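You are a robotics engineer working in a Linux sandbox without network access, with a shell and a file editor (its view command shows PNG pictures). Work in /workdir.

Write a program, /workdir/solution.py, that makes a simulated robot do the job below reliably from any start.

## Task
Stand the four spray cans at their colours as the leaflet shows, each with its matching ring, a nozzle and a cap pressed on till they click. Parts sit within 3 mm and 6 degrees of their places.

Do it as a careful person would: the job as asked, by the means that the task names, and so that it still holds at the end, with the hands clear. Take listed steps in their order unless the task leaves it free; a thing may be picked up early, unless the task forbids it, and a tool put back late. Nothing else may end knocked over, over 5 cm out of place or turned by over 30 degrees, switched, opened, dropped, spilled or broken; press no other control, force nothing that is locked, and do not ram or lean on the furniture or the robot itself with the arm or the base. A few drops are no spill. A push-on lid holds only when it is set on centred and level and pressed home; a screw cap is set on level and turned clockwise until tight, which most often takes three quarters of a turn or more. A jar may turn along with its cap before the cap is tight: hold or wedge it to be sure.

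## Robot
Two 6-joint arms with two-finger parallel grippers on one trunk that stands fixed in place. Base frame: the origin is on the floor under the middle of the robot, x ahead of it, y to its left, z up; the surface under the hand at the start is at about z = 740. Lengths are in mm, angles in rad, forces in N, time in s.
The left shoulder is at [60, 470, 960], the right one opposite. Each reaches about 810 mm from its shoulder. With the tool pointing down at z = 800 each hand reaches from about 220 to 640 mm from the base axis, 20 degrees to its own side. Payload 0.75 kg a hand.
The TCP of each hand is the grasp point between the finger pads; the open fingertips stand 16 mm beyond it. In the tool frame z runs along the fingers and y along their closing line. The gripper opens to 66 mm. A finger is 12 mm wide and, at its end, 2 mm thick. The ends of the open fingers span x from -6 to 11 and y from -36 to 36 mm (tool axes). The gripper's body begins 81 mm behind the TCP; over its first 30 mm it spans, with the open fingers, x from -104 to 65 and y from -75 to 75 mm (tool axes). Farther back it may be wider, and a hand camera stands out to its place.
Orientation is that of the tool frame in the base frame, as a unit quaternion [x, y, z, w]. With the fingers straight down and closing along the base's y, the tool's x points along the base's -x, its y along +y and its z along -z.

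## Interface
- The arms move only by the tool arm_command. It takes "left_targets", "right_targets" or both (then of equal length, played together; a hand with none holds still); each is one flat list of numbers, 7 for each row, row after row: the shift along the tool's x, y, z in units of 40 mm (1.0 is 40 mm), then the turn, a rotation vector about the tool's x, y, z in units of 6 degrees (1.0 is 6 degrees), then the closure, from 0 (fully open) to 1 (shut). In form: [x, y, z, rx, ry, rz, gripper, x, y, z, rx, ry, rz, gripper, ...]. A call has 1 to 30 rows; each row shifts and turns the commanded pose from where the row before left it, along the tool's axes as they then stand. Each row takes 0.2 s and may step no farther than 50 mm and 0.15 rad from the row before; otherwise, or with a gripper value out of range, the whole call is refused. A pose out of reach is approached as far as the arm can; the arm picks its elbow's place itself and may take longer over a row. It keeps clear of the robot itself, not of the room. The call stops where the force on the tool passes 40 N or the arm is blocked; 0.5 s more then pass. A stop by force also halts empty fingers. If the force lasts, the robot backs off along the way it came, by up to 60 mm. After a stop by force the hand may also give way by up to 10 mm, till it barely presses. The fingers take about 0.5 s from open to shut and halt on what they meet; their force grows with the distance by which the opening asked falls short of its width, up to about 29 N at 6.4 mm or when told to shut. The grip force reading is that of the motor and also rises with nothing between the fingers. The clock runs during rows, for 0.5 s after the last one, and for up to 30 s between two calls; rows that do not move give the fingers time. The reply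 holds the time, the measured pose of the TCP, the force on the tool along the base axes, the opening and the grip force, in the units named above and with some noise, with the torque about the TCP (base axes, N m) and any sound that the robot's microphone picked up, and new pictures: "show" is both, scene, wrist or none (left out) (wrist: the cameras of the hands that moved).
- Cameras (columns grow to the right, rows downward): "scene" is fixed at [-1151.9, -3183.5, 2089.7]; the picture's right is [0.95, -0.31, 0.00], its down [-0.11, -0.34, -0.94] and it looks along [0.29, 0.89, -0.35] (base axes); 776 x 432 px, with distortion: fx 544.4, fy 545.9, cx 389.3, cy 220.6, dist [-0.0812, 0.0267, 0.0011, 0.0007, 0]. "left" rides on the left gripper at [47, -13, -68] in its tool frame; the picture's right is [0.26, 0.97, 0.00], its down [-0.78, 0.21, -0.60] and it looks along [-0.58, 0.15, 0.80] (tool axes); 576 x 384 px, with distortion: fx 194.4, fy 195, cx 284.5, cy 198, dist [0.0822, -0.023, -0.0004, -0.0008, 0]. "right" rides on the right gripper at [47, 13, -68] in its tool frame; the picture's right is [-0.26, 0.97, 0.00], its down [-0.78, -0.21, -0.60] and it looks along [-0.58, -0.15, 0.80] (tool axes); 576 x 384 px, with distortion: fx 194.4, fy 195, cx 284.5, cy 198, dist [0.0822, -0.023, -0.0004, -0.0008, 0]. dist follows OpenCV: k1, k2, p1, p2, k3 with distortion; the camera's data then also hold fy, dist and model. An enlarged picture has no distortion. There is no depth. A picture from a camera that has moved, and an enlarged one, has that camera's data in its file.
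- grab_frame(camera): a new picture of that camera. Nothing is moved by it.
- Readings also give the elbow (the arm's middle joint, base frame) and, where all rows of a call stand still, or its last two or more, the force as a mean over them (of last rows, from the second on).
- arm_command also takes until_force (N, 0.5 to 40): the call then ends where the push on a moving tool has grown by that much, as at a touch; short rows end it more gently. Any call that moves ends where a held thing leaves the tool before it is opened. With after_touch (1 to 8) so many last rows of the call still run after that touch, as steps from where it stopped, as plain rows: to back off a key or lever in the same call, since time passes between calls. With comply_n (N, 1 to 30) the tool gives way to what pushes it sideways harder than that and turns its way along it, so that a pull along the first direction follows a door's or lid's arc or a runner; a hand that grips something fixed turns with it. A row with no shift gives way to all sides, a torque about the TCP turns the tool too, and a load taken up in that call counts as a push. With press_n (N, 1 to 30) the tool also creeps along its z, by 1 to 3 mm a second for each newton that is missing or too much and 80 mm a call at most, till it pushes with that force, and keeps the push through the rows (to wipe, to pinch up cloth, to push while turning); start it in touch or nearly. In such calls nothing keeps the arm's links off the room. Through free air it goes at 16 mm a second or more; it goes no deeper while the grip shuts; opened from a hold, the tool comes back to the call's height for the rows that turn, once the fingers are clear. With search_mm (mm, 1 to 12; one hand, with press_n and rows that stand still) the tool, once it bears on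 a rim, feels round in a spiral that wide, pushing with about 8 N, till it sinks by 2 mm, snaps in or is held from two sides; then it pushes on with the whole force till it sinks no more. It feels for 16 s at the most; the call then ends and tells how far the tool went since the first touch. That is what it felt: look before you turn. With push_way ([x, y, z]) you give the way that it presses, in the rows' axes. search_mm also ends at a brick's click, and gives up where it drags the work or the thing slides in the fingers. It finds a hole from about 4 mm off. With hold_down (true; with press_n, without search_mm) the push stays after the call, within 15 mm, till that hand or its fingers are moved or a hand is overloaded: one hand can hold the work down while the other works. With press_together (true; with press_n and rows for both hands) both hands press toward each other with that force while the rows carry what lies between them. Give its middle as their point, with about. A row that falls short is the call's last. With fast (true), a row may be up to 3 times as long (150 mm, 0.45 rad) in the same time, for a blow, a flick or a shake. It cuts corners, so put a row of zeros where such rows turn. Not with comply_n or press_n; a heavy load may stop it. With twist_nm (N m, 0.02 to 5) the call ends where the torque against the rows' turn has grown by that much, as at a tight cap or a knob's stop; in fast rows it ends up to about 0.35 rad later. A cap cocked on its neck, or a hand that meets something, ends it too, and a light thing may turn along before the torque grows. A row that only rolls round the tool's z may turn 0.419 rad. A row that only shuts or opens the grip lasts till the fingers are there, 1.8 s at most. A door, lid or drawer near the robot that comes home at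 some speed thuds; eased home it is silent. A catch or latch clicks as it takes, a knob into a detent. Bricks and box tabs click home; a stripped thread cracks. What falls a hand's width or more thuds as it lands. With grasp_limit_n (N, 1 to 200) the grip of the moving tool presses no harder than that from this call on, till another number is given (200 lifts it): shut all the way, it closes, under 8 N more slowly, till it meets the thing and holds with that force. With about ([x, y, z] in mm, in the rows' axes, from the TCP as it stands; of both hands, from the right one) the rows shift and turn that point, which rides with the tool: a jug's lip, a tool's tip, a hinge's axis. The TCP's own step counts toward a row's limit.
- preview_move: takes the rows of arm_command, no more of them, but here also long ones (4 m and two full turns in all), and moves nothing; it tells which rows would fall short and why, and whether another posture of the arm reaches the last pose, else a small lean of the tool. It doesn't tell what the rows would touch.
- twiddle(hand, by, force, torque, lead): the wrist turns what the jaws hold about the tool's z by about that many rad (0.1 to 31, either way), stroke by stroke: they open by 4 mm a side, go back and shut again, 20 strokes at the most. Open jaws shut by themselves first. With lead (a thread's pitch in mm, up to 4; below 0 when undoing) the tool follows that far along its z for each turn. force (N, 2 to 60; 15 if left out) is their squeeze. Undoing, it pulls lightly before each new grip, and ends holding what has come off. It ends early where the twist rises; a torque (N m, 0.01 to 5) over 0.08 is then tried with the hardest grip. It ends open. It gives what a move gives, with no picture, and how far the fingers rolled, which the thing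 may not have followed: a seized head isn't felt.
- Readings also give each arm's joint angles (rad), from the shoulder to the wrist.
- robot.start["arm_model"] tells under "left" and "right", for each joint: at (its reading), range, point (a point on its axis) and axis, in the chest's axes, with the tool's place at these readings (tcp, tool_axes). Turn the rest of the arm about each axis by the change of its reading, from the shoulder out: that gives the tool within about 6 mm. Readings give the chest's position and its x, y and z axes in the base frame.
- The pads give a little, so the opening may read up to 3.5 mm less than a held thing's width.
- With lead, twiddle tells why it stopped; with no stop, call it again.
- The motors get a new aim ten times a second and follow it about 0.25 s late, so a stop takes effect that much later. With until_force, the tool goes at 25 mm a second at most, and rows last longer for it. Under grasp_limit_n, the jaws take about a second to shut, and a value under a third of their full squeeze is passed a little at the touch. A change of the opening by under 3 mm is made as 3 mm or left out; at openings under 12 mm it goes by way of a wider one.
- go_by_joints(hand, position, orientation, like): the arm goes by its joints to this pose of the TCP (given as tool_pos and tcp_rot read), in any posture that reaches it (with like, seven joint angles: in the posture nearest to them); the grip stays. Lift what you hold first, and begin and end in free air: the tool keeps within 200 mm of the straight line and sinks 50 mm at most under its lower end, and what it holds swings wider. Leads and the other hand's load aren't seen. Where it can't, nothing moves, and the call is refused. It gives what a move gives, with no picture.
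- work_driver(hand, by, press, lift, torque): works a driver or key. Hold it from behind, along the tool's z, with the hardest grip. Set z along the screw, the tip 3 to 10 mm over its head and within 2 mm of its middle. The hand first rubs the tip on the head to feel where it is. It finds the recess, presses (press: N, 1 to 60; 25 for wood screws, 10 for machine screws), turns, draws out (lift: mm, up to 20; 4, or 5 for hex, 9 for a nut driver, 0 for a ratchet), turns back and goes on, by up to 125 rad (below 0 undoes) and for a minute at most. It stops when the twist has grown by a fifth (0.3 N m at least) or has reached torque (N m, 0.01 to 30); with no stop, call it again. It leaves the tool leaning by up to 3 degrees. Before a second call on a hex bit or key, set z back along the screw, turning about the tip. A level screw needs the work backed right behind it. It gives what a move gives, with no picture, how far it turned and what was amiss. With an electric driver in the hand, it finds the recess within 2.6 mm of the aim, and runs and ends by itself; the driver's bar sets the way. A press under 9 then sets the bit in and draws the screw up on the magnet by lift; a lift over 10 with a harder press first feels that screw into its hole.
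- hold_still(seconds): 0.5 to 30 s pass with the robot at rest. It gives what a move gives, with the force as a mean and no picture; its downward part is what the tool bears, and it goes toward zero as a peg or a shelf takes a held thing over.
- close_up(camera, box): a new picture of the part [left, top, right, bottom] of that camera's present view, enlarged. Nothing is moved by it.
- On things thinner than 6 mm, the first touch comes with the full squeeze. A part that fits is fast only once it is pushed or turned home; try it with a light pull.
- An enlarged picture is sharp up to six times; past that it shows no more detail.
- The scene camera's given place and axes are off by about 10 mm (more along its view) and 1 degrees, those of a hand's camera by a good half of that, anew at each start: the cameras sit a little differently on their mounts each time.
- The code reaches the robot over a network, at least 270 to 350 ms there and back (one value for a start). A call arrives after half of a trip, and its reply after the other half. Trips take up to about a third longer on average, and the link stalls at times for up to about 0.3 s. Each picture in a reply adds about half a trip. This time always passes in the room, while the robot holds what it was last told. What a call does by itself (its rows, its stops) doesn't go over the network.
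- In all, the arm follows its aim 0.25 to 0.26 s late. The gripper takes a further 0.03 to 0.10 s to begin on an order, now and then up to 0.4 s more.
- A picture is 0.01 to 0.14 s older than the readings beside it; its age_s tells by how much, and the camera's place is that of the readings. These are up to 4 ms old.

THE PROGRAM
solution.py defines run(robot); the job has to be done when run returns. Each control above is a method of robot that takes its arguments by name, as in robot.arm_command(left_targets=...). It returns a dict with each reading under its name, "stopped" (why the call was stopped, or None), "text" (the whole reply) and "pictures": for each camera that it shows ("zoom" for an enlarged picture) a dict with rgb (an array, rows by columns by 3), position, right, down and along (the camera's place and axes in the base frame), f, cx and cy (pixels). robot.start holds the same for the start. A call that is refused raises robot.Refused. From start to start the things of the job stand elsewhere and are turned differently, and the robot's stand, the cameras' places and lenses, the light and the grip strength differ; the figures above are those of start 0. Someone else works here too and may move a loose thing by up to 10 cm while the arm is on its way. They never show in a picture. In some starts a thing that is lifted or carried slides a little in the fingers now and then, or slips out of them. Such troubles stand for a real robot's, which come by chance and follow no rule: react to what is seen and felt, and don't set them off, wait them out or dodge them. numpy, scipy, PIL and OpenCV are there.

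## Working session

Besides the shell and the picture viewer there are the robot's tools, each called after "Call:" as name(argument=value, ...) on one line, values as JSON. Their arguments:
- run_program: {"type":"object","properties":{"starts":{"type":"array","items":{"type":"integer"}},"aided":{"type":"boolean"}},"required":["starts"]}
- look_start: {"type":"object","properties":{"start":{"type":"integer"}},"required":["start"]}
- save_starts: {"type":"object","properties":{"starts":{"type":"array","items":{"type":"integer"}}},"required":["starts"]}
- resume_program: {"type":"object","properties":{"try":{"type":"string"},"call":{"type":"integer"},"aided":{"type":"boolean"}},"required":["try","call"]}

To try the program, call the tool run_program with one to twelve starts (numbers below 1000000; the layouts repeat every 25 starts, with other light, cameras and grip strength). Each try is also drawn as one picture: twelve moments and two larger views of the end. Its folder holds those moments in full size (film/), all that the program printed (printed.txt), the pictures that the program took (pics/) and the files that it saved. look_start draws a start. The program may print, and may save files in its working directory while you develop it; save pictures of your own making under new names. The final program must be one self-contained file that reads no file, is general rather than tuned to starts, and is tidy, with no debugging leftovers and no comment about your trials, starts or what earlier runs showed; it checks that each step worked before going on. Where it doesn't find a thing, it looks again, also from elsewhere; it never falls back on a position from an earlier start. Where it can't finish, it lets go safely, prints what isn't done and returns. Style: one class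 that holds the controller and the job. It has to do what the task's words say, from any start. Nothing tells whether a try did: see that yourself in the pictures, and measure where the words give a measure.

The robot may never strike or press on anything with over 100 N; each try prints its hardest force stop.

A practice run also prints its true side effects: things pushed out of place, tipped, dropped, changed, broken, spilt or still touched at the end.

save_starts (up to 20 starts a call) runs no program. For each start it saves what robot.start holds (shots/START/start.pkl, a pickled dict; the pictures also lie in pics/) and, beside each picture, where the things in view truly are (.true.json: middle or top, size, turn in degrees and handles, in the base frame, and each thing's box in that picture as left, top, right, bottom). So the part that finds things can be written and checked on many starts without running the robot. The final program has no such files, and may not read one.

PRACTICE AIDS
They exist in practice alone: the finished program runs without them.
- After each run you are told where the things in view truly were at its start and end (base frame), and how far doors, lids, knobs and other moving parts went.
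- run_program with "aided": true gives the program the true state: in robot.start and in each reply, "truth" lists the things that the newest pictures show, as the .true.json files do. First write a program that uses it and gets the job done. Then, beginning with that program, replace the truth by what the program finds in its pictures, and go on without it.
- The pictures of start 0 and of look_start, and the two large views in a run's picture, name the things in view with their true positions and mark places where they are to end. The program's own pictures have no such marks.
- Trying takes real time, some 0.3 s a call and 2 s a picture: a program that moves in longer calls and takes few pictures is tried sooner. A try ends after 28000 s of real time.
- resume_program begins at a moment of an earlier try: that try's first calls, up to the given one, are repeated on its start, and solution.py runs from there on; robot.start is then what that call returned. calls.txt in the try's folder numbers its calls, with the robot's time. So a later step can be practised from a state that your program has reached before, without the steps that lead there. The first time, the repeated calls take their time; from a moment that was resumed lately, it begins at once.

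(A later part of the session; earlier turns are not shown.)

```bash
cd /workdir; cat src/c_arm.py src/d_fit.py
```

```text
class SprayCanJob:
    """Two-arm controller and the assembly job."""

    def __init__(self, robot):
        self.robot = robot
        self.state = dict(robot.start)
        chest = np.array(self.state["chest position"]).round()
        self.shoulder = {h: chest + self.state["arm_model"][h]["point"][1] for h in HANDS}
        self.errors = {h: np.zeros(12) for h in HANDS}
        self.mount = {}
        self.aim = {h: self.read_pose(h) for h in HANDS}
        self.closure = {h: 0.0 for h in HANDS}
        self.held = {h: None for h in HANDS}
        self.hand_shapes = {(h, kind): self.hand_points(h, self.opening(kind)) for h in HANDS for kind in HANDLING}
        self.clicks, self.given_up, self.parked, self.failed_grasps = 0, 0, set(), []
        self.things, self.forgotten, self.sockets, self.slabs = [], [], {}, {}
        self.table = TABLE_TOP
        self.wood = self.to_tags = self.last_moved = None

    def note(self, *words, **more):
        pass

    # ------------------------------------------------------------------ kinematics

    def links(self, hand, q):
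        """Elbow, wrist, TCP and tool axes at the joint angles q."""
        axes = rot_z(q[0]) @ rot_y(q[1])
        elbow = self.shoulder[hand] + axes @ UPPER_ARM
        axes = axes @ rot_y(q[2])
        wrist = elbow + axes[:, 2] * FOREARM
        axes = axes @ rot_z(q[3]) @ rot_y(q[4]) @ rot_z(q[5])
        return elbow, wrist, wrist + axes[:, 2] * WRIST_TO_TCP, axes

    def forward(self, hand, q):
        return self.links(hand, q)[2:]

    def inverse(self, hand, position, axes, near=None):
        """Elbow-up joint angles for a pose, with the forearm rolled most like near, or else the wrist most at ease."""
        w = position - axes[:, 2] * WRIST_TO_TCP - self.shoulder[hand]
        upper, crank = np.linalg.norm(UPPER_ARM), np.arctan2(UPPER_ARM[0], UPPER_ARM[2])
        bend = np.arccos(np.clip((w @ w - upper ** 2 - FOREARM ** 2) / (2 * upper * FOREARM), -1, 1))
        waist = np.arctan2(w[1], w[0])
        pitch = np.arctan2(np.hypot(w[0], w[1]), w[2])
        pitch -= np.arctan2(FOREARM * np.sin(bend), upper + FOREARM * np.cos(bend))
        m = (rot_z(waist) @ rot_y(pitch + bend)).T @ axes
        postures = [np.array([waist, pitch - crank, bend + crank, np.arctan2(s * m[1, 2], s * m[0, 2]),
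                              s * np.arccos(np.clip(m[2, 2], -1, 1)), np.arctan2(s * m[2, 1], -s * m[2, 0])])
                    for s in (1, -1)]
        return min(postures, key=self.strain if near is None else lambda q: -np.cos(q[3] - near[3]))

    @staticmethod
    def strain(q):
        """How twisted the wrist is; very large beyond the joints' ranges."""
        return 0.3 * abs(q[3]) + 0.15 * q[5] ** 2 + 0.7 * (q[4] < 0) + 1e3 * ((q < JOINT_LOW) | (q > JOINT_HIGH)).sum()

    def reach(self, hand, position, axes):
        return np.linalg.norm(position - axes[:, 2] * WRIST_TO_TCP - self.shoulder[hand])

    def sag(self, hand, q, load):
        """How far each joint gives under the weight of the arm and a load (kg)."""
        elbow, wrist, tcp, axes = self.links(hand, q)
        shoulder, fore = self.shoulder[hand], unit(wrist - elbow)
        across = rot_z(q[0])[:, 1]
        masses = [(0.79, shoulder + 0.65 * (elbow - shoulder)), (0.73, elbow + 0.63 * (wrist - elbow)),
                  (0.7, wrist + axes @ [-12, 0, 85]), (load, tcp)]
        hinges = [(shoulder, across, 0), (elbow, across, 1), (wrist, fore, 2),
                  (wrist, unit(np.cross(fore, axes[:, 2])), 2)]
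        torque = [sum(m * 0.00981 * np.cross(UP, c - p) @ axis for m, c in masses[first:])
                  for p, axis, first in hinges]
        return SAG * np.r_[0, torque, 0]

    def read_pose(self, hand):
        return (np.array(self.state[hand + "_tool_pos"], float),
                Rotation.from_quat(self.state[hand + "_tcp_rot"]).as_matrix())

    def read_joints(self, hand):
        s = -SIDE[hand]
        return np.delete(self.state[hand + "_joint angles"], 2) * [s, 1, 1, s, 1, s]

    def corrected(self, hand, q, position, axes, offsets):
        """The true pose of the tool where the motors read the joint angles q and the given pose."""
        (read_at, read_axes), (true_at, true_axes) = self.forward(hand, q), self.forward(hand, q + offsets)
        return position + true_at - read_at, true_axes @ read_axes.T @ axes

    def pose(self, hand):
        return self.corrected(hand, self.read_joints(hand), *self.read_pose(hand), self.errors[hand][:6])

    def joints(self, hand):
        return self.inverse(hand, *self.pose(hand), near=self.read_joints(hand))

    def width(self, hand):
        return self.state[hand + "_width"]

    def holding(self, hand):
        return bool(self.held[hand]) and abs(self.width(hand) + 1.5 - 2 * RADIUS[self.held[hand].kind]) < 4

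    # ------------------------------------------------------------------ motion

    def call(self, name, **arguments):
        reply = getattr(self.robot, name)(**arguments)
        self.state.update(reply)
        self.clicks += any(word in line for line in reply["text"].splitlines() if line.startswith("heard")
                           for word in ("snap", "click"))
        return reply

    def motor_pose(self, hand, q, push=0.0):
        """The pose to command so that the arm rests at the true joint angles q, pushing down with so many newtons."""
        load = CAN_MASS if self.held[hand] and self.held[hand].kind == "can" else 0.0
        return self.forward(hand, q - self.errors[hand][:6] - self.sag(hand, q, load - push / 9.81))

    def send(self, hand, poses):
        """Command motor poses, a row or more for each; False if the hand stops, falls short or loses its load."""
        rows = []
        for position, axes in poses:
            here, facing = self.aim[hand]
            shift, spin = position - here, facing.T @ turn_between(facing, axes)
            count = int(max(np.linalg.norm(shift) / 48, np.linalg.norm(spin) / 0.145)) + 1
            for i in range(count):
                step = (facing @ turn(spin * i / count)).T @ shift / count
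                rows.append(np.r_[step / 40, spin / count / np.radians(6), self.closure[hand]])
            self.aim[hand] = position, axes
        loaded = self.holding(hand)
        most = 8 if loaded else 30
        for first in range(0, len(rows), most):
            reply = self.call("arm_command", **{hand + "_targets": np.ravel(rows[first:first + most]).tolist()})
            if reply["stopped"] or "out of reach" in reply["text"] or loaded and not self.holding(hand):
                return self.halted(hand)
        return True

    def go_by_joints(self, hand, q):
        position, axes = self.motor_pose(hand, q)
        s = -SIDE[hand]
        reply = self.call("go_by_joints", hand=hand, position=position.tolist(),
                          orientation=Rotation.from_matrix(axes).as_quat().tolist(),
                          like=np.insert(q * [s, 1, 1, s, 1, s], 2, 0.0).tolist())
        self.aim[hand] = position, axes
        return not reply["stopped"]

    def halted(self, hand):
        """A stop changes the commanded pose: set it anew to where the arm rests. Always False."""
        self.aim[hand] = self.motor_pose(hand, self.joints(hand))
        with suppress(self.robot.Refused):
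            self.go_by_joints(hand, self.joints(hand))
        return False

    def swing(self, hand, q):
        """Go to the true joint angles q with all joints turning evenly; False if it was stopped."""
        start = self.joints(hand)
        steps = np.abs(q - start).max() / 0.08
        if self.held[hand]:
            steps = max(steps, np.linalg.norm(self.forward(hand, q)[0] - self.forward(hand, start)[0]) / CARRY_PACE)
        elif start[4] * q[4] > 0:
            with suppress(self.robot.Refused):
                return self.go_by_joints(hand, q) or self.halted(hand)
        return self.follow(hand, np.linspace(start, q, int(steps) + 2)[1:])

    def follow(self, hand, path):
        """Run through true joint angles, a row for each, leading each joint by its friction."""
        aims, last = [], self.joints(hand)
        for q in path:
            speed = (q - last) / (0.2 * (1 + 3 * (len(path) == 1)))
            aims.append(q + np.clip(speed * (CREEP_TIME - 0.2), -FRICTION, FRICTION))
            last = q
        aims += [aims[-1]] * 3 + [last]
        return self.send(hand, [self.motor_pose(hand, q) for q in aims])

    def line(self, hand, position, axes, pace=10.0):
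        """Go to a pose along a straight line."""
        here, facing = self.pose(hand)
        spin = turn_between(facing, axes)
        count = int(max(np.linalg.norm(position - here), 200 * np.linalg.norm(spin)) / pace) + 1
        path = [self.joints(hand)]
        for t in np.arange(1, count + 1) / count:
            path.append(self.inverse(hand, here + t * (position - here), turn(t * spin) @ facing, path[-1]))
        return self.follow(hand, path[1:])

    def settle(self, hand, position, axes, across=1.0, up=1.5, tries=8):
        """Go to a pose and correct till the readings are that near to it; False if it stays well off."""
        trim = np.zeros(3)
        for _ in range(tries):
            if not self.line(hand, position + trim, axes):
                return False
            miss = position - self.pose(hand)[0]
            if np.hypot(*miss[:2]) < across and abs(miss[2]) < up:
                break
            trim = np.clip(trim + 0.3 * miss, -4, 4)
        return np.linalg.norm(miss) < across + up + 2

    def grip(self, hand, closure, rows=4):
        self.closure[hand] = closure
        return self.send(hand, [self.aim[hand]] * rows)

    # ------------------------------------------------------------------ pictures

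    def make_view(self, hand, picture):
        """An undistorted picture together with the joint readings at which it was taken."""
        axes = Rotation.from_matrix(np.c_[picture["right"], picture["down"], picture["along"]]).as_matrix()
        if hand not in self.mount:
            position, tool = self.read_pose(hand)
            self.mount[hand] = tool.T @ (picture["position"] - position), tool.T @ axes
        tool = axes @ self.mount[hand][1].T
        read = self.read_joints(hand), picture["position"] - tool @ self.mount[hand][0], tool
        rgb, f, centre = np.asarray(picture["rgb"]), picture["f"], (picture["cx"], picture["cy"])
        seen = np.ones(rgb.shape[:2], np.uint8)
        if "dist" in picture:
            lens = np.array([[f, 0, centre[0]], [0, picture["fy"], centre[1]], [0, 0, 1]])
            ideal = np.array([[f, 0, centre[0]], [0, f, centre[1]], [0, 0, 1]])
            maps = cv2.initUndistortRectifyMap(lens, np.array(picture["dist"], float), None, ideal,
                                               rgb.shape[1::-1], cv2.CV_32FC1)
            rgb, seen = cv2.remap(rgb, *maps, cv2.INTER_CUBIC), cv2.remap(seen, *maps, cv2.INTER_NEAREST)
        view = SimpleNamespace(hand=hand, read=read, rgb=rgb, f=f, centre=np.array(centre),
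                               inside=cv2.erode(seen, np.ones((7, 7), np.uint8), borderValue=0),
                               width=self.width(hand) + 3 * bool(self.held[hand]))
        self.place_view(view)
        return view

    def camera_pose(self, view, errors):
        position, tool = self.corrected(view.hand, *view.read, errors[:6])
        offset, axes = self.mount[view.hand]
        return position + tool @ (offset + errors[6:9]), tool @ turn(errors[9:]) @ axes

    def place_view(self, view):
        """Work out the view's true pose and which of its pixels the fingers leave free."""
        errors = self.errors[view.hand]
        view.origin, view.axes = self.camera_pose(view, errors)
        view.tcp, view.tool = self.corrected(view.hand, *view.read, errors[:6])
        view.free = view.inside.copy()
        for side in (1, -1):
            finger = (FINGER + [0, view.width / 2, 0]) * [1, side, 1]
            outline = self.project(view, view.tcp + finger @ view.tool.T)
            cv2.fillConvexPoly(view.free, cv2.convexHull(outline.astype(np.int32)), 0)
        view.free = cv2.erode(view.free, np.ones((5, 5), np.uint8))

    @staticmethod
    def project(view, points):
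        local = (points - view.origin) @ view.axes
        return view.centre + view.f * local[..., :2] / np.maximum(local[..., 2:], 2.0)

    def look(self, hand):
        return self.make_view(hand, self.call("grab_frame", camera=hand)["pictures"][hand])

    def look_closely(self, hand, points):
        """An enlarged picture that just holds the given points."""
        lens = self.robot.start["pictures"][hand]
        size = np.array(lens["rgb"].shape[1::-1])
        here = SimpleNamespace(hand=hand, read=(self.read_joints(hand), *self.read_pose(hand)))
        origin, axes = self.camera_pose(here, self.errors[hand])
        local = (np.asarray(points) - origin) @ axes
        ray = local[:, :2] / np.maximum(local[:, 2:], 2.0)
        spread = np.minimum((ray ** 2).sum(1, keepdims=True), 2.5)
        pixels = ray * (1 + lens["dist"][0] * spread + lens["dist"][1] * spread ** 2) * lens["f"]
        pixels = np.clip(pixels + [lens["cx"], lens["cy"]], 0, size)
        half = size / 2 * np.clip((np.ptp(pixels, axis=0) / size).max(), 1 / 6, 1.0)
        middle = np.clip((pixels.min(0) + pixels.max(0)) / 2, half, size - half)
        box = np.r_[middle - half, middle + half].round().astype(int).tolist()
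        return self.make_view(hand, self.call("close_up", camera=hand, box=box)["pictures"]["zoom"])

    # ------------------------------------------------------------------ calibration

    @staticmethod
    def match_views(views):
        """Pairs of rays that show the same feature, with the numbers of their two views."""
        sift = cv2.SIFT_create(1500, contrastThreshold=0.02, enable_precise_upscale=True)
        found = []
        for view in views:
            keys, looks = sift.detectAndCompute(cv2.cvtColor(view.rgb, cv2.COLOR_RGB2GRAY), view.free)
            rays = (np.array([key.pt for key in keys]) - view.centre) / view.f
            found.append((np.c_[rays, np.ones(len(rays))], np.sqrt(looks / looks.sum(1, keepdims=True))))
        pairs = []
        for i, (rays_i, looks_i) in enumerate(found):
            for j, (rays_j, looks_j) in enumerate(found[:i]):
                alike = looks_i @ looks_j.T
                rows, best = np.arange(len(alike)), alike.argmax(1)
                top = alike[rows, best]
                good = (alike.max(0)[best] <= top) & (np.linalg.norm(rays_i - rays_j[best], axis=1) > 0.02)
                alike[rows, best] = 0
                good &= 1 - top < 0.5 * (1 - alike.max(1))
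                pairs.append(np.c_[np.tile([i, j], (good.sum(), 1)), rays_i[good], rays_j[best[good]]])
        pairs = np.vstack(pairs)
        return pairs[:, 0].astype(int), pairs[:, 1].astype(int), pairs[:, 2:5], pairs[:, 5:]

    def calibrate(self, views):
        """Fit joint offsets and camera mounts so that matching rays meet."""
        first, second, rays_a, rays_b = self.match_views(views)

        def misses(x):
            errors = dict(zip(HANDS, x.reshape(2, 12) * CALIBRATION_SPREAD))
            origin, axes = map(np.array, zip(*[self.camera_pose(v, errors[v.hand]) for v in views]))
            a = np.einsum("nij,nj->ni", axes[first], rays_a)
            b = np.einsum("nij,nj->ni", axes[second], rays_b)
            base = origin[first] - origin[second]
            plane_a, plane_b = np.cross(base, a), np.cross(base, b)
            slope = np.c_[np.einsum("nji,nj->ni", axes[second], plane_a)[:, :2],
                          np.einsum("nji,nj->ni", axes[first], plane_b)[:, :2]]
            return views[0].f * (plane_a * b).sum(1) / np.linalg.norm(slope, axis=1)

        x = np.zeros(24)
        for scale in (24, 16, 8, 4, 2, 1, 0.5, 0.5, 0.5, 0.4, 0.4, 0.4):
            miss = misses(x)
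            slopes = np.array([(misses(x + 1e-3 * step) - miss) * 1e3 for step in np.eye(24)])
            weight = 1 / (1 + (miss / scale) ** 2) ** 2 / max(scale, 0.8) ** 2
            x -= np.linalg.solve(slopes * weight @ slopes.T + np.eye(24), slopes @ (weight * miss) + x)
        self.errors = dict(zip(HANDS, x.reshape(2, 12) * CALIBRATION_SPREAD))
        for view in views:
            self.place_view(view)

    # ------------------------------------------------------------------ fitting shapes to pictures

    @staticmethod
    def behind_fingers(view, points):
        hidden = np.zeros(len(points), bool)
        for side in (1, -1):
            local = ((np.vstack([view.origin, points]) - view.tcp) @ view.tool) * [1, side, 1] - [0, view.width / 2, 0]
            outside = local @ FINGER_FACES[:, :3].T + FINGER_FACES[:, 3] - 0.3
            slope = outside[1:] - outside[0]
            crossing = -outside[0] / np.where(slope == 0, 1e-9, slope)
            hidden |= np.where(slope < 0, crossing, 0).max(1) < np.where(slope < 0, 1, crossing).min(1)
        return hidden

    def visible_edges(self, things, view, others):
        """Edge points of the things that the view can show, with their doubled angles in the picture."""
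        points, tangents = map(np.vstack, zip(*[outline(thing, view.origin) for thing in things]))
        pixels = self.project(view, points)
        shown = (sample(view.inside, pixels) > 0) & ((points - view.origin) @ view.axes[:, 2] > 20)
        shown &= ~self.behind_fingers(view, points)
        for other in others:
            if shown.any():
                shown[shown] = ~hidden_by(other, points[shown], view.origin)
        dx, dy = unit(self.project(view, points + 0.1 * tangents) - pixels)[shown].T
        return points[shown], np.c_[dy * dy - dx * dx, -2 * dx * dy].astype(np.float32)

    def fit(self, things, views, ways, others=(), tries=2500, pivot=None, grain=1.0):
        """Move the things as one body, within the given ways, till their edges match the views best.

        The search begins on pictures blurred by the grain (mm). Returns how well the edges then match: near 0 by
        chance, 0.3 and more where the things are there."""
        random = np.random.default_rng(0)
        pivot = np.mean([middle(thing) for thing in things], axis=0) if pivot is None else pivot
        poses = [(thing.base - pivot, thing.axes) for thing in things]
        for view in views:
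            if not hasattr(view, "edges"):
                view.edges = edge_field(view.rgb) * view.inside[..., None]
        guesses = random.uniform(-1, 1, (tries, len(ways)))
        guesses[0] = 0
        shift, spin, match = np.zeros(3), np.eye(3), np.zeros(1)
        for blur in BLURS[BLURS.index(grain):]:
            layers = []
            for view in views:
                points, angles = self.visible_edges(things, view, others)
                if len(points) >= 8:
                    size = blur * view.f / np.linalg.norm(pivot - view.origin)
                    field = cv2.GaussianBlur(view.edges, (0, 0), size) if size > 0.4 else view.edges
                    layers.append((view, (points - pivot - shift) @ spin, angles, field))
            if not layers:
                return 0.0
            for _ in range(3):
                moves = guesses @ ways
                spins, match = turn(moves[:, 3:]), 0
                for view, points, angles, field in layers:
                    local = points.astype(np.float32) @ (spins.transpose(0, 2, 1) @ view.axes).astype(np.float32)
                    local += ((pivot + moves[:, :3] - view.origin) @ view.axes)[:, None]
                    pixels = local[..., :2] * (view.f / np.maximum(local[..., 2:], 2)) + view.centre.astype(np.float32)
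                    match = match + sample(field, pixels).reshape(len(moves), -1) @ angles.ravel()
                match = match / sum(len(layer[1]) for layer in layers)
                order = np.argsort(-match + 0.03 * match.max() * (guesses ** 2).sum(1))
                shift, spin, match = moves[order[0], :3], spins[order[0]], match[order]
                best = guesses[order[:24]]
                a, b, c = best[random.integers(0, len(best), (3, 160))]
                jitter = random.normal(size=a.shape) * random.uniform(size=(len(a), 1)) * (0.02 + 0.15 * min(blur, 1))
                guesses = np.vstack([best, np.clip(a + (b - c) * random.uniform(size=(len(a), 1)) + jitter, -1.3, 1.3)])
            for thing, (offset, axes) in zip(things, poses):
                thing.base, thing.axes = pivot + shift + spin @ offset, spin @ axes
        return float(match[0])
```

```bash
cd /workdir; cat src/e_find.py src/f_plan.py
```

```text
    # ------------------------------------------------------------------ finding things

    def top_view(self, views):
        """The colours of the table from above, just over the board, as most views see them."""
        points = np.dstack([MAP, np.full(MAP.shape[:2], TABLE_TOP + 14)])
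        layers = []
        for view in views:
            pixels = self.project(view, points)
            usable = (sample(view.free, pixels) > 0) & (np.linalg.norm(points - view.origin, axis=2) < 520)
            layers.append(np.where(usable[..., None], sample(view.rgb, pixels), np.uint16(256)))
        layers = np.sort(layers, axis=0)
        count = (layers[..., :1] < 256).sum(0)
        rgb = (np.take_along_axis(layers, np.maximum(count - 1, 0)[None] // 2, 0)
               + np.take_along_axis(layers, np.minimum(count // 2, len(views) - 1)[None], 0))[0] / 2
        seen = count[..., 0] >= 2
        rgb[~seen] = 0
        if self.wood is None:
            central = rgb[seen & (np.abs(MAP - [440, 0]) < [120, 300]).all(2)]
            self.wood = np.median(central[central[:, 0] > np.median(central[:, 0])], axis=0)
        return {name: mask * seen for name, mask in tints(rgb, self.wood).items()}

    def nearest_views(self, views, point, count=7):
        showing = [v for v in views if sample(v.free, self.project(v, point[None]))[0]]
        return sorted(showing, key=lambda v: np.linalg.norm(v.origin - point))[:count]

    def level_at(self, point):
        """The height of the table, the board or the stand's plate at a place."""
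        under = [slab for slab in (self.slabs[name] for name in ("table", "board", "plate"))
                 if slab_distance(slab, np.r_[point[:2], slab.centre[2]]) <= 0]
        return max(slab.centre[2] + slab.half[2] for slab in under)

    def stand_guesses(self, masks):
        """Where the sockets may be, each time with the way to their tags: where they were, or beside the tags."""
        guesses = [({c: socket.base for c, socket in self.sockets.items()}, self.to_tags)] if self.sockets else []
        patches = [[(np.abs(extents(b) - TAG_SIZE).sum(), b.mean(0)) for b in blobs(masks[colour]) if len(b) > 100]
                   for colour in COLOURS]
        if not all(patches):
            return guesses

        def misfit(row):
            shapes, places = zip(*row)
            return sum(shapes) + np.abs(extents(np.array(places)) - [0, np.sqrt(15) * SOCKET_PITCH]).sum() / 2

        tags = {colour: np.r_[place, self.table + PLATE_TOP]
                for colour, (_, place) in zip(COLOURS, min(product(*patches), key=misfit))}
        centre = np.mean(list(tags.values()), axis=0)
        along = np.linalg.svd(list(tags.values()) - centre)[2][0]
        order = sorted(COLOURS, key=lambda colour: tags[colour] @ along)
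        for to_tags in (np.cross(UP, along), np.cross(along, UP)):
            first = centre - TAG_TO_SOCKET * to_tags - 1.5 * SOCKET_PITCH * along
            guesses.append(({colour: first + i * SOCKET_PITCH * along for i, colour in enumerate(order)}, to_tags))
        return guesses

    def find_stand(self, masks, views):
        """Fit the row of sockets with what stands in them, and forget cans that no longer do; False if not seen."""
        options = []
        for bases, to_tags in self.stand_guesses(masks):
            sockets = [make_thing("socket", base, colour=colour) for colour, base in bases.items()]
            body = sockets + [make_thing(thing.kind, socket.base + HANDLING[thing.kind].seat * UP)
                              for socket in sockets for thing in self.stack(socket.colour)]
            showing = self.nearest_views(views, np.mean(list(bases.values()), axis=0), 10)
            options.append((self.fit(body, showing, freedoms(np.diag([7, 7, 7]), [UP * 0.04]), body), sockets, to_tags))
        match, sockets, to_tags = max(options, key=lambda option: option[0], default=(0, None, None))
        self.note("stand", [round(o[0], 2) for o in options])
        if match < 0.2:
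            return False
        self.sockets = {socket.colour: socket for socket in sockets}
        for socket in sockets:
            socket.axes, stack, can = np.eye(3), self.stack(socket.colour), make_thing("can", socket.base)
            for thing in stack:
                thing.base = socket.base + HANDLING[thing.kind].seat * UP
            showing = self.nearest_views(views, middle(can))
            if stack and self.fit([can], showing, freedoms(np.diag([2, 2, 2])), stack[1:] + sockets) < 0.18:
                self.things = self.others(*stack)
        across = unit(np.cross(UP, sockets[-1].base - sockets[0].base))
        self.to_tags = across * np.sign(across @ to_tags)
        centre = np.mean([socket.base for socket in sockets], axis=0) + 12 * self.to_tags - 10 * UP
        self.slabs["plate"] = make_slab(centre, rot_z(np.arctan2(across[1], across[0])), [96, 330, 20])
        return True

    def find_furniture(self, masks):
        """Find the board under the stand, and with it the table and the room that the leaflet takes up."""
        self.table = self.sockets[COLOURS[0]].base[2] - PLATE_TOP
        plate, options = self.slabs["plate"], []
        near = np.linalg.norm(MAP - plate.centre[:2], axis=2) < BOARD_SIZE[0] / 2
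        around = np.dstack([*np.mgrid[-130:131, -220:221] * CELL, np.zeros((261, 441))])
        for angle in np.radians(range(-15, 16)):
            board = make_slab([0, 0, 0], plate.axes @ rot_z(angle), [*BOARD_SIZE, 100])
            outside = slab_distance(board, around)
            rim = -np.sign(outside) * (np.abs(outside) < 10)
            match = near * cv2.filter2D(masks["wood"].astype(np.float32), -1, rim, borderType=cv2.BORDER_CONSTANT)
            options.append((match.max(), MAP[np.unravel_index(match.argmax(), match.shape)], board.axes))
        _, centre, axes = max(options, key=lambda option: option[0])
        self.slabs["board"] = make_slab([*centre, self.table], axes, [*BOARD_SIZE, 2 * BOARD_THICKNESS])
        self.slabs["table"] = make_slab([500, 0, self.table - 100], np.eye(3), [2000, 2000, 200])
        self.slabs["robot"] = make_slab([ROBOT_FRONT - 200, 0, ROBOT_TOP - 200], np.eye(3), [400, 2000, 400])
        foot = np.r_[centre + [BOARD_SIZE[0] / 2 + LEAFLET_GAP, 0], self.table]
        slope = rot_y(LEAFLET_LEAN)
        self.slabs["leaflet"] = make_slab(foot + slope @ (LEAFLET_ROOM * [0.5, 0, 0.5]), slope, LEAFLET_ROOM)

    def endwise_fits(self, thing, views, ways, handicap, others=(), grain=1.0):
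        """Fits of a thing as it is thought to be and, less a handicap, of a small part turned end over end."""
        poses = [make_thing(thing.kind, thing.base, thing.axes)] + [upended(thing)] * (thing.kind in SMALL_PARTS)
        return [(self.fit([seen], views, ways, others, grain=grain) - handicap * i, seen)
                for i, seen in enumerate(poses)]

    def leaning_fits(self, thing, views, spread):
        """Fits of a part that may lean on an edge, each with its match less a handicap."""
        options = []
        for tilt in ((0.2, 0, 0), (-0.2, 0, 0), (0, 0.2, 0), (0, -0.2, 0)):
            axes = turn(tilt) @ thing.axes
            seen = make_thing(thing.kind, middle(thing) - axes[:, 2] * HEIGHT[thing.kind] / 2, axes)
            ways = freedoms(np.diag([spread, spread, 7]), np.diag([0.25, 0.25, 0])[:2])
            options.append((self.fit([seen], views, ways, tries=4000) - 0.08, seen))
        return options

    def tipped_fits(self, kind, place, views, spread, tilt, sway, lift):
        """Fits of a part tipped by about so many radians, toward all sides, each with its match less a handicap."""
        can = kind == "can"
        back = CAN_BAND_HEIGHT if can else HEIGHT[kind] / 2
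        pivot = np.r_[place, self.level_at(place) + RADIUS[kind] * np.sin(tilt) + back * np.cos(tilt) + 0.6 * lift]
        options = []
        for heading in np.radians(np.arange(0, 360, 30)):
            axes = rot_z(heading) @ rot_y(tilt)
            thing = make_thing(kind, pivot - back * axes[:, 2], axes)
            ways = freedoms(np.diag([spread, spread, 4 + lift]), [UP * 0.3, sway * axes[:, 1]])
            match = self.fit([thing], views, ways, tries=3000 + 200 * lift, pivot=pivot, grain=GRAIN[kind])
            options.append((match - 0.03, thing))
        return options

    def recognise(self, kind, base, views, spread, others):
        """The best fit of a part of that kind near a place, standing or tipped, clear of the others; and its match."""
        def best(options):
            apart = [(match, thing) for match, thing in options
                     if all(thing_distance(other, middle(thing)) > 4 for other in others)]
            return max(apart, key=lambda option: option[0], default=(0.0, None))

        thing, can = make_thing(kind, base), kind == "can"
        options = self.endwise_fits(thing, views, freedoms(np.diag([spread, spread, 4])), 0.1, grain=GRAIN[kind])
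        if not can:
            options += self.leaning_fits(thing, views, spread)
        for pose in TIPPED[kind]:
            if best(options)[0] < (0.3 if can else 0.6):
                options += self.tipped_fits(kind, base[:2], views, spread, *pose)
        return best(options)

    def coloured(self, ring, views, colour):
        """How much of a ring's slope has the colour in the views; a bare can's shoulder has much the same edges."""
        points = ring.base + np.array([rot_z(angle) for angle in np.radians(HEADINGS)]) @ [22.0, 0.0, 10.0]
        seen = np.array([sample(view.rgb, self.project(view, points)) for view in views])
        return tints(seen, self.wood)[colour].mean()

    def candidates(self, kind, colour, count, masks, views):
        """Fits of a kind of part where the map suggests one, on the board, the table or the stand, and on the cans."""
        mask = masks[colour or {"nozzle": "white", "cap": "dark"}[kind]].copy()
        cells = np.dstack([MAP, np.full(MAP.shape[:2], self.table + 12)])
        for thing in self.things:
            mask[thing_distance(thing, cells) < 3] = 0
        patch, surround = {"can": ((0, 18), (45, 55)), "ring": ((18, 25), (0, 12)), "nozzle": ((0, 6), (14, 20)),
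                           "cap": ((0, 16), (32, 40))}[kind]
        board, plate = slab_distance(self.slabs["board"], cells) < 12, slab_distance(self.slabs["plate"], cells) < 3
        x, y = np.moveaxis(MAP - self.slabs["board"].centre[:2], -1, 0)
        table = ~board & ((x < 0) | (np.abs(y) > LEAFLET_ROOM[1] / 2 + 30))
        for place in (spots(mask * ~plate, board, patch, surround, count + 2)
                      + spots(mask, table, patch, surround, 3) + spots(mask * plate, board, patch, surround, 3)):
            base, spread = np.r_[place, self.level_at(place)], 24 if kind == "can" else 4 + RADIUS[kind] / 3
            yield self.recognise(kind, base, self.nearest_views(views, base + 10 * UP), spread, self.things)
        for stack in map(self.stack, [colour] if colour else COLOURS):
            if 0 < len(stack) == list(HANDLING).index(kind):
                thing = make_thing(kind, stack[0].base + (HANDLING[kind].seat + HANDLING[kind].click / 2) * UP)
                showing = self.nearest_views(views, thing.base)
                if not colour or self.coloured(thing, showing, colour) > 0.3:
                    yield self.fit([thing], showing, freedoms(np.diag([2, 2, 3])), stack), thing

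    def find_outlet(self, nozzle, views):
        """Turn a nozzle's axes to its outlet as the views show it.

        If they hardly do, it is as it was when the nozzle last stood there, or else on the robot's side."""
        before = [t.axes[:, 0] for t in self.forgotten if t.kind == "nozzle"
                  and np.linalg.norm(t.base - nozzle.base) < 8 and t.axes[:, 2] @ nozzle.axes[:, 2] > 0.98]
        x, y, _ = (before[0] if before else [-1, 0, 0]) @ nozzle.axes
        nozzle.axes = nozzle.axes @ rot_z(np.arctan2(y, x))
        self.read_outlet(nozzle, self.nearest_views(views, nozzle.base, 12), 0.07 if before else 0.025, 12)

    def find_parts(self, kind, colour, count, masks, views, doubt):
        """Add so many loose parts of a kind to the known things: those that match best, if well enough."""
        options = []
        for match, thing in self.candidates(kind, colour, count, masks, views):
            self.note("found?", kind, colour, match, thing and thing.base, thing and thing.axes[:, 2])
            if match > CONVINCING[kind] - doubt and all(thing_distance(t, middle(thing)) > 4 for _, t in options):
                options.append((match, thing))
            if sum(match > CONVINCING[kind] + 0.12 for match, _ in options) == count:
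                break
        for _, thing in sorted(options, key=lambda option: -option[0])[:count]:
            thing.colour = colour
            if kind == "nozzle":
                self.find_outlet(thing, views)
            self.things.append(thing)

    def missing(self):
        """Kind, colour and number of the parts whose places are not known."""
        wanted = [(kind, colour, 1) for kind in ("ring", "can") for colour in COLOURS]
        wanted += [("nozzle", None, 4), ("cap", None, 4)]
        counts = [(kind, colour, n - sum(t.kind == kind and t.colour == colour for t in self.things))
                  for kind, colour, n in wanted]
        return [entry for entry in counts if entry[2] > 0]

    def find_missing(self, views, doubt=0.0):
        """Find the stand and then the parts whose places are not known."""
        masks = self.top_view(views)
        if self.find_stand(masks, views) and "board" not in self.slabs:
            self.find_furniture(masks)
        for kind, colour, count in self.missing() if self.sockets else ():
            self.find_parts(kind, colour, count, masks, views, doubt)

    # ------------------------------------------------------------------ planning

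    def hand_points(self, hand, width):
        """Points on the hand in the tool frame, fingers first, and how many belong to the fingers."""
        fingers = [[x, side * (width / 2 + y), 16 - 64 * t] for t in np.linspace(0, 1, 6) for side in (1, -1)
                   for x in np.linspace(-27 * t, 11 + 14 * t, 2 + int(2.5 * t)) for y in (0, 2.5 + 23 * t)]
        camera = -13 * SIDE[hand]
        blocks = [((40, 68), (camera - 15, camera + 15), (-60, -95)), ((-30, 30), (-75, 75), (-75, -111)),
                  ((-104, -30), (-30, 30), (-85, -145)), ((-35, 60), (-40, 40), (-111, -200))]
        body = []
        for block in blocks:
            lines = [np.linspace(a, b, int(abs(b - a) / 20) + 2) for a, b in block]
            grid = np.stack(np.meshgrid(*lines), -1).reshape(-1, 3)
            body.append(grid[sum(np.isin(grid[:, i], block[i]) for i in range(3)) > 0])
        return np.vstack([fingers] + body), len(fingers)

    def gaps(self, points, skip=()):
        """The distance of each point from the things, and from the flat furniture."""
        centre = points.reshape(-1, 3).mean(0)
        spread = np.linalg.norm(points - centre, axis=-1).max() + 100
        near = [t for t in self.things + list(self.sockets.values())
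                if all(t is not s for s in skip) and np.linalg.norm(middle(t) - centre) < spread]
        to_things = np.min([thing_distance(t, points) for t in near] + [np.full(points.shape[:-1], 99.0)], axis=0)
        return to_things, np.min([slab_distance(slab, points) for slab in self.slabs.values()], axis=0)

    @staticmethod
    def opening(kind):
        return min(66.0, 2 * RADIUS[kind] + 17)

    @staticmethod
    def grasps(kind, unusual):
        """The usual ways to hold a kind of part, or all ways, each with what speaks against it."""
        holds, leans = (HANDLING[kind].holds, LEANS + FLAT_LEANS) if unusual else (HANDLING[kind].holds[:1], LEANS)
        return [SimpleNamespace(pad=np.array(pad), height=height, lean=lean, cost=2 * (i > 0) + min(lean / 40, 2) ** 2)
                for i, (pad, height) in enumerate(holds) for lean in leans]

    @staticmethod
    def grasp_pose(thing, grasp, heading):
        axes = thing.axes @ tool_axes(heading, grasp.lean)
        return thing.base + grasp.height * thing.axes[:, 2] - axes @ grasp.pad, axes

    def pose_cost(self, hand, thing, position, axes, skip, slack=0.0):
        """How awkward a pose of the hand round the thing is; infinite where it is off limits by more than the slack."""
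        raised = position + HANDLING[thing.kind].rise * UP
        reach = max(self.reach(hand, position, axes), self.reach(hand, raised, axes))
        if not 230 < reach < 588 + slack or axes[2, 2] > -0.15 or abs(axes[2, 1]) > 0.6:
            return np.inf
        high = self.inverse(hand, raised, axes)
        low = self.inverse(hand, position, axes, high)
        bend, strain = min(abs(low[4]), high[4] * np.sign(low[4])), max(self.strain(low), self.strain(high))
        if bend < 0.25 - slack / 60 or abs(low[3] - high[3]) > 0.5 + slack / 60 or strain > 100:
            return np.inf
        points, fingers = self.hand_shapes[hand, thing.kind]
        points = position + points @ axes.T
        to_things, to_slabs = self.gaps(points, skip)
        to_slabs[:fingers] += 10
        gap = min(to_things.min(), to_slabs.min() - 6, thing_distance(thing, points[fingers:]).min())
        if gap < 2.5 - slack:
            return np.inf
        tried = sum(np.exp(np.trace(axes @ failed.T) - 3) ** 4 for place, failed in self.failed_grasps
                    if np.linalg.norm(place - position) < 20)
        return (strain + 12 * tried + 2 * abs(axes[2, 1]) + (max(reach - 530, 0) / 25) ** 2
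                + (max(18 - gap, 0) / 6) ** 2 + (max(0.5 - bend, 0) / 0.2) ** 2)

    def grasp_costs(self, thing, grasps, skip):
        """The cost of holding the thing where it is, by hand, grasp and heading."""
        return np.array([[[self.pose_cost(hand, thing, *self.grasp_pose(thing, grasp, heading), skip) + grasp.cost / 2
                           for heading in HEADINGS] for grasp in grasps] for hand in HANDS])

    def stops(self, thing, axes, counts):
        """Roomy places on the board for the part with those axes: so many for both hands, the left and the right."""
        board, radius = self.slabs["board"], RADIUS[thing.kind]
        spine = np.outer(np.linspace(-0.5, 0.5, 5), axes[:, 2] * [1, 1, 0]) * HEIGHT[thing.kind]
        places = []
        for x in range(260, 540, 20):
            for y in range(-380, 381, 20):
                feet = spine + [x, y, self.table + BOARD_THICKNESS]
                room = min(self.gaps(feet + 5 * UP, [thing])[0].min(), slab_distance(self.slabs["plate"], feet).min())
                on_board = (np.abs((feet - board.centre) @ board.axes) < board.half - radius - 8)[:, :2].all()
                if on_board and room > radius + 12:
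                    places.append((feet[0], (max(radius + 45 - room, 0) / 12) ** 2))
        chosen = []
        for hands, count in zip((HANDS, HANDS[:1], HANDS[1:]), counts):
            def cost(place):
                return place[1] + abs(max(np.linalg.norm(place[0] - self.shoulder[hand]) for hand in hands) - 450) / 50

            for _ in range(count):
                free = [place for place in places if all(np.linalg.norm(place[0] - other) > 35 for other in chosen)]
                chosen += [point for point, _ in sorted(free, key=cost)[:1]]
        return [make_thing(thing.kind, point + UP * radius * (1 - axes[2, 2]), axes) for point in chosen]

    def plan(self, thing, goal, unusual):
        """The first of the moves that take a part to its goal most easily, by way of up to three stops.

        Costs are kept for each turn of the part about its own axis: a nozzle has to arrive with none, and with
        its outlet clear of the fingers."""
        def moves(source, target):
            return source[..., None] + target[..., TURNED]

        grasps = self.grasps(thing.kind, unusual)
        picks = self.grasp_costs(thing, grasps, [thing])
        places, costs = [goal], [self.grasp_costs(goal, grasps, [thing])]
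        to_go = [np.zeros(len(HEADINGS))]
        if thing.kind == "nozzle":
            to_go[0][1:] = np.inf
            facing = costs[0] + FACING_COST
            costs[0] = facing if facing.min() < 10 else np.minimum(facing, costs[0] + AVERTED_COST)
        if (moves(picks, costs[0]) + to_go[0]).min() > 8 and np.isfinite(picks).any():
            places += self.stops(thing, np.eye(3), (8, unusual, unusual))
            for heading in np.radians(range(0, 360, 45)) if unusual else ():
                places += self.stops(thing, rot_z(heading) @ rot_y(np.pi / 2), (1, 1, 1))
            costs += [self.grasp_costs(stop, grasps, [thing]) for stop in places[1:]]
            to_go += [np.full(len(HEADINGS), np.inf) for _ in places[1:]]
            steps = [[moves(source, target).min((0, 1, 2)) for target in costs] for source in costs[1:]]
            for _ in range(3):
                to_go[1:] = 3 + (np.array(steps)[:, :, None] + np.array(to_go)[:, TURNED]).min((1, 3))
        totals = np.array([moves(picks, target) + rest for target, rest in zip(costs, to_go)])
        place, hand, grasp, pick, spin = np.unravel_index(totals.argmin(), totals.shape)
        end = make_thing(thing.kind, places[place].base, places[place].axes @ rot_z(np.radians(HEADINGS[spin])))
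        return SimpleNamespace(cost=totals.min(), thing=thing, goal=end, last=place == 0, hand=HANDS[hand],
                               grasp=grasps[grasp], heading=HEADINGS[pick])

    def choose_move(self, things, goal):
        """The first good move that takes one of the things toward the goal, or else the best; None if there is none."""
        moves = []
        for unusual in (False, True):
            for thing in things:
                moves.append(self.plan(thing, goal, unusual))
                if moves[-1].cost < 22:
                    return moves[-1]
        return min((move for move in moves if np.isfinite(move.cost)), key=lambda move: move.cost, default=None)

    def within_reach(self, hand, position, axes):
        """The position, drawn in toward the shoulder if the arm would be all but straight there."""
        inward = unit((self.shoulder[hand] - position + axes[:, 2] * WRIST_TO_TCP) * [1, 1, 0])
        return position + inward * max(self.reach(hand, position, axes) - 580, 0)

    def way_clear(self, hand, start, end):
        """Whether the hand and what it holds keep off everything while the joints turn evenly from start to end."""
        points, held = self.hand_points(hand, max(self.width(hand), 66 * (1 - self.closure[hand])))[0], self.held[hand]
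        if held:
            points = np.vstack([points, held.grip[0] + hull_points(held.kind) @ held.grip[1].T])
        poses = [self.forward(hand, q) for q in np.linspace(start, end, int(np.abs(end - start).max() / 0.05) + 2)]
        swept = np.array([position + points @ axes.T for position, axes in poses])
        loose_cans = not all(self.stack(colour) for colour in COLOURS)
        far = np.linalg.norm((poses[0][0] - poses[-1][0])[:2]) > 40
        if loose_cans and far and not held and swept[..., 2].min() < self.table + HEIGHT["can"] + 24:
            return False
        return min(gap.min() for gap in self.gaps(swept, [held])) > 18

    def near_limit(self):
        """The least x at which a part is carried, so that it stays over the board."""
        return self.slabs["board"].centre[0] - BOARD_SIZE[0] / 2 + 45

    def ways(self, hand, start, end):
        """Series of postures from start to end: the direct one, then for a loaded hand some by way of a third."""
        yield [start, end]
        if self.held[hand] and self.way_clear(hand, start, start) and self.way_clear(hand, end, end):
            half = (start + end) / 2
            centre = (self.forward(hand, start)[0] + self.forward(hand, end)[0]) / 2
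            axes = self.forward(hand, half)[1]
            for shift in DETOURS:
                position = centre + np.r_[shift, 0]
                via = self.inverse(hand, position, axes, half)
                reachable = 230 < self.reach(hand, position, axes) < 580 and self.strain(via) < 100
                if (reachable and position[0] > self.near_limit() and np.abs(via - half).max() < 0.6
                        and self.way_clear(hand, via, via)):
                    yield [start, via, end]

    def travel(self, hand, position, axes, descend=True):
        """Go to a pose: straight up till a way is clear, across and straight down; False if that fails."""
        ends = [self.pose(hand), (position, axes)]
        up, down = [self.joints(hand)], [self.inverse(hand, position, axes)]
        clear = None
        for height in np.arange(min(ends[0][0][2], position[2]), 1080, 12):
            for column, (end, facing) in zip((up, down), ends):
                if height > end[2] + 3:
                    above = self.within_reach(hand, np.r_[end[:2], height], facing)
                    column.append(self.inverse(hand, above, facing, column[-1]))
            clear = next((way for way in self.ways(hand, up[-1], down[-1])
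                          if not self.slabs or all(self.way_clear(hand, *leg) for leg in zip(way, way[1:]))), None)
            if clear:
                break
        legs = [(self.follow, up[1:])] + [(self.swing, q) for q in (clear or [up[-1], down[-1]])[1:]]
        legs += [(self.follow, down[-2::-1])] * descend
        return all(go(hand, way) for go, way in legs if len(way))

    def go(self, hand, position, axes):
        """Take the empty hand to a pose, setting out anew from wherever it halts."""
        return any(self.travel(hand, position, axes) for _ in range(3))
```

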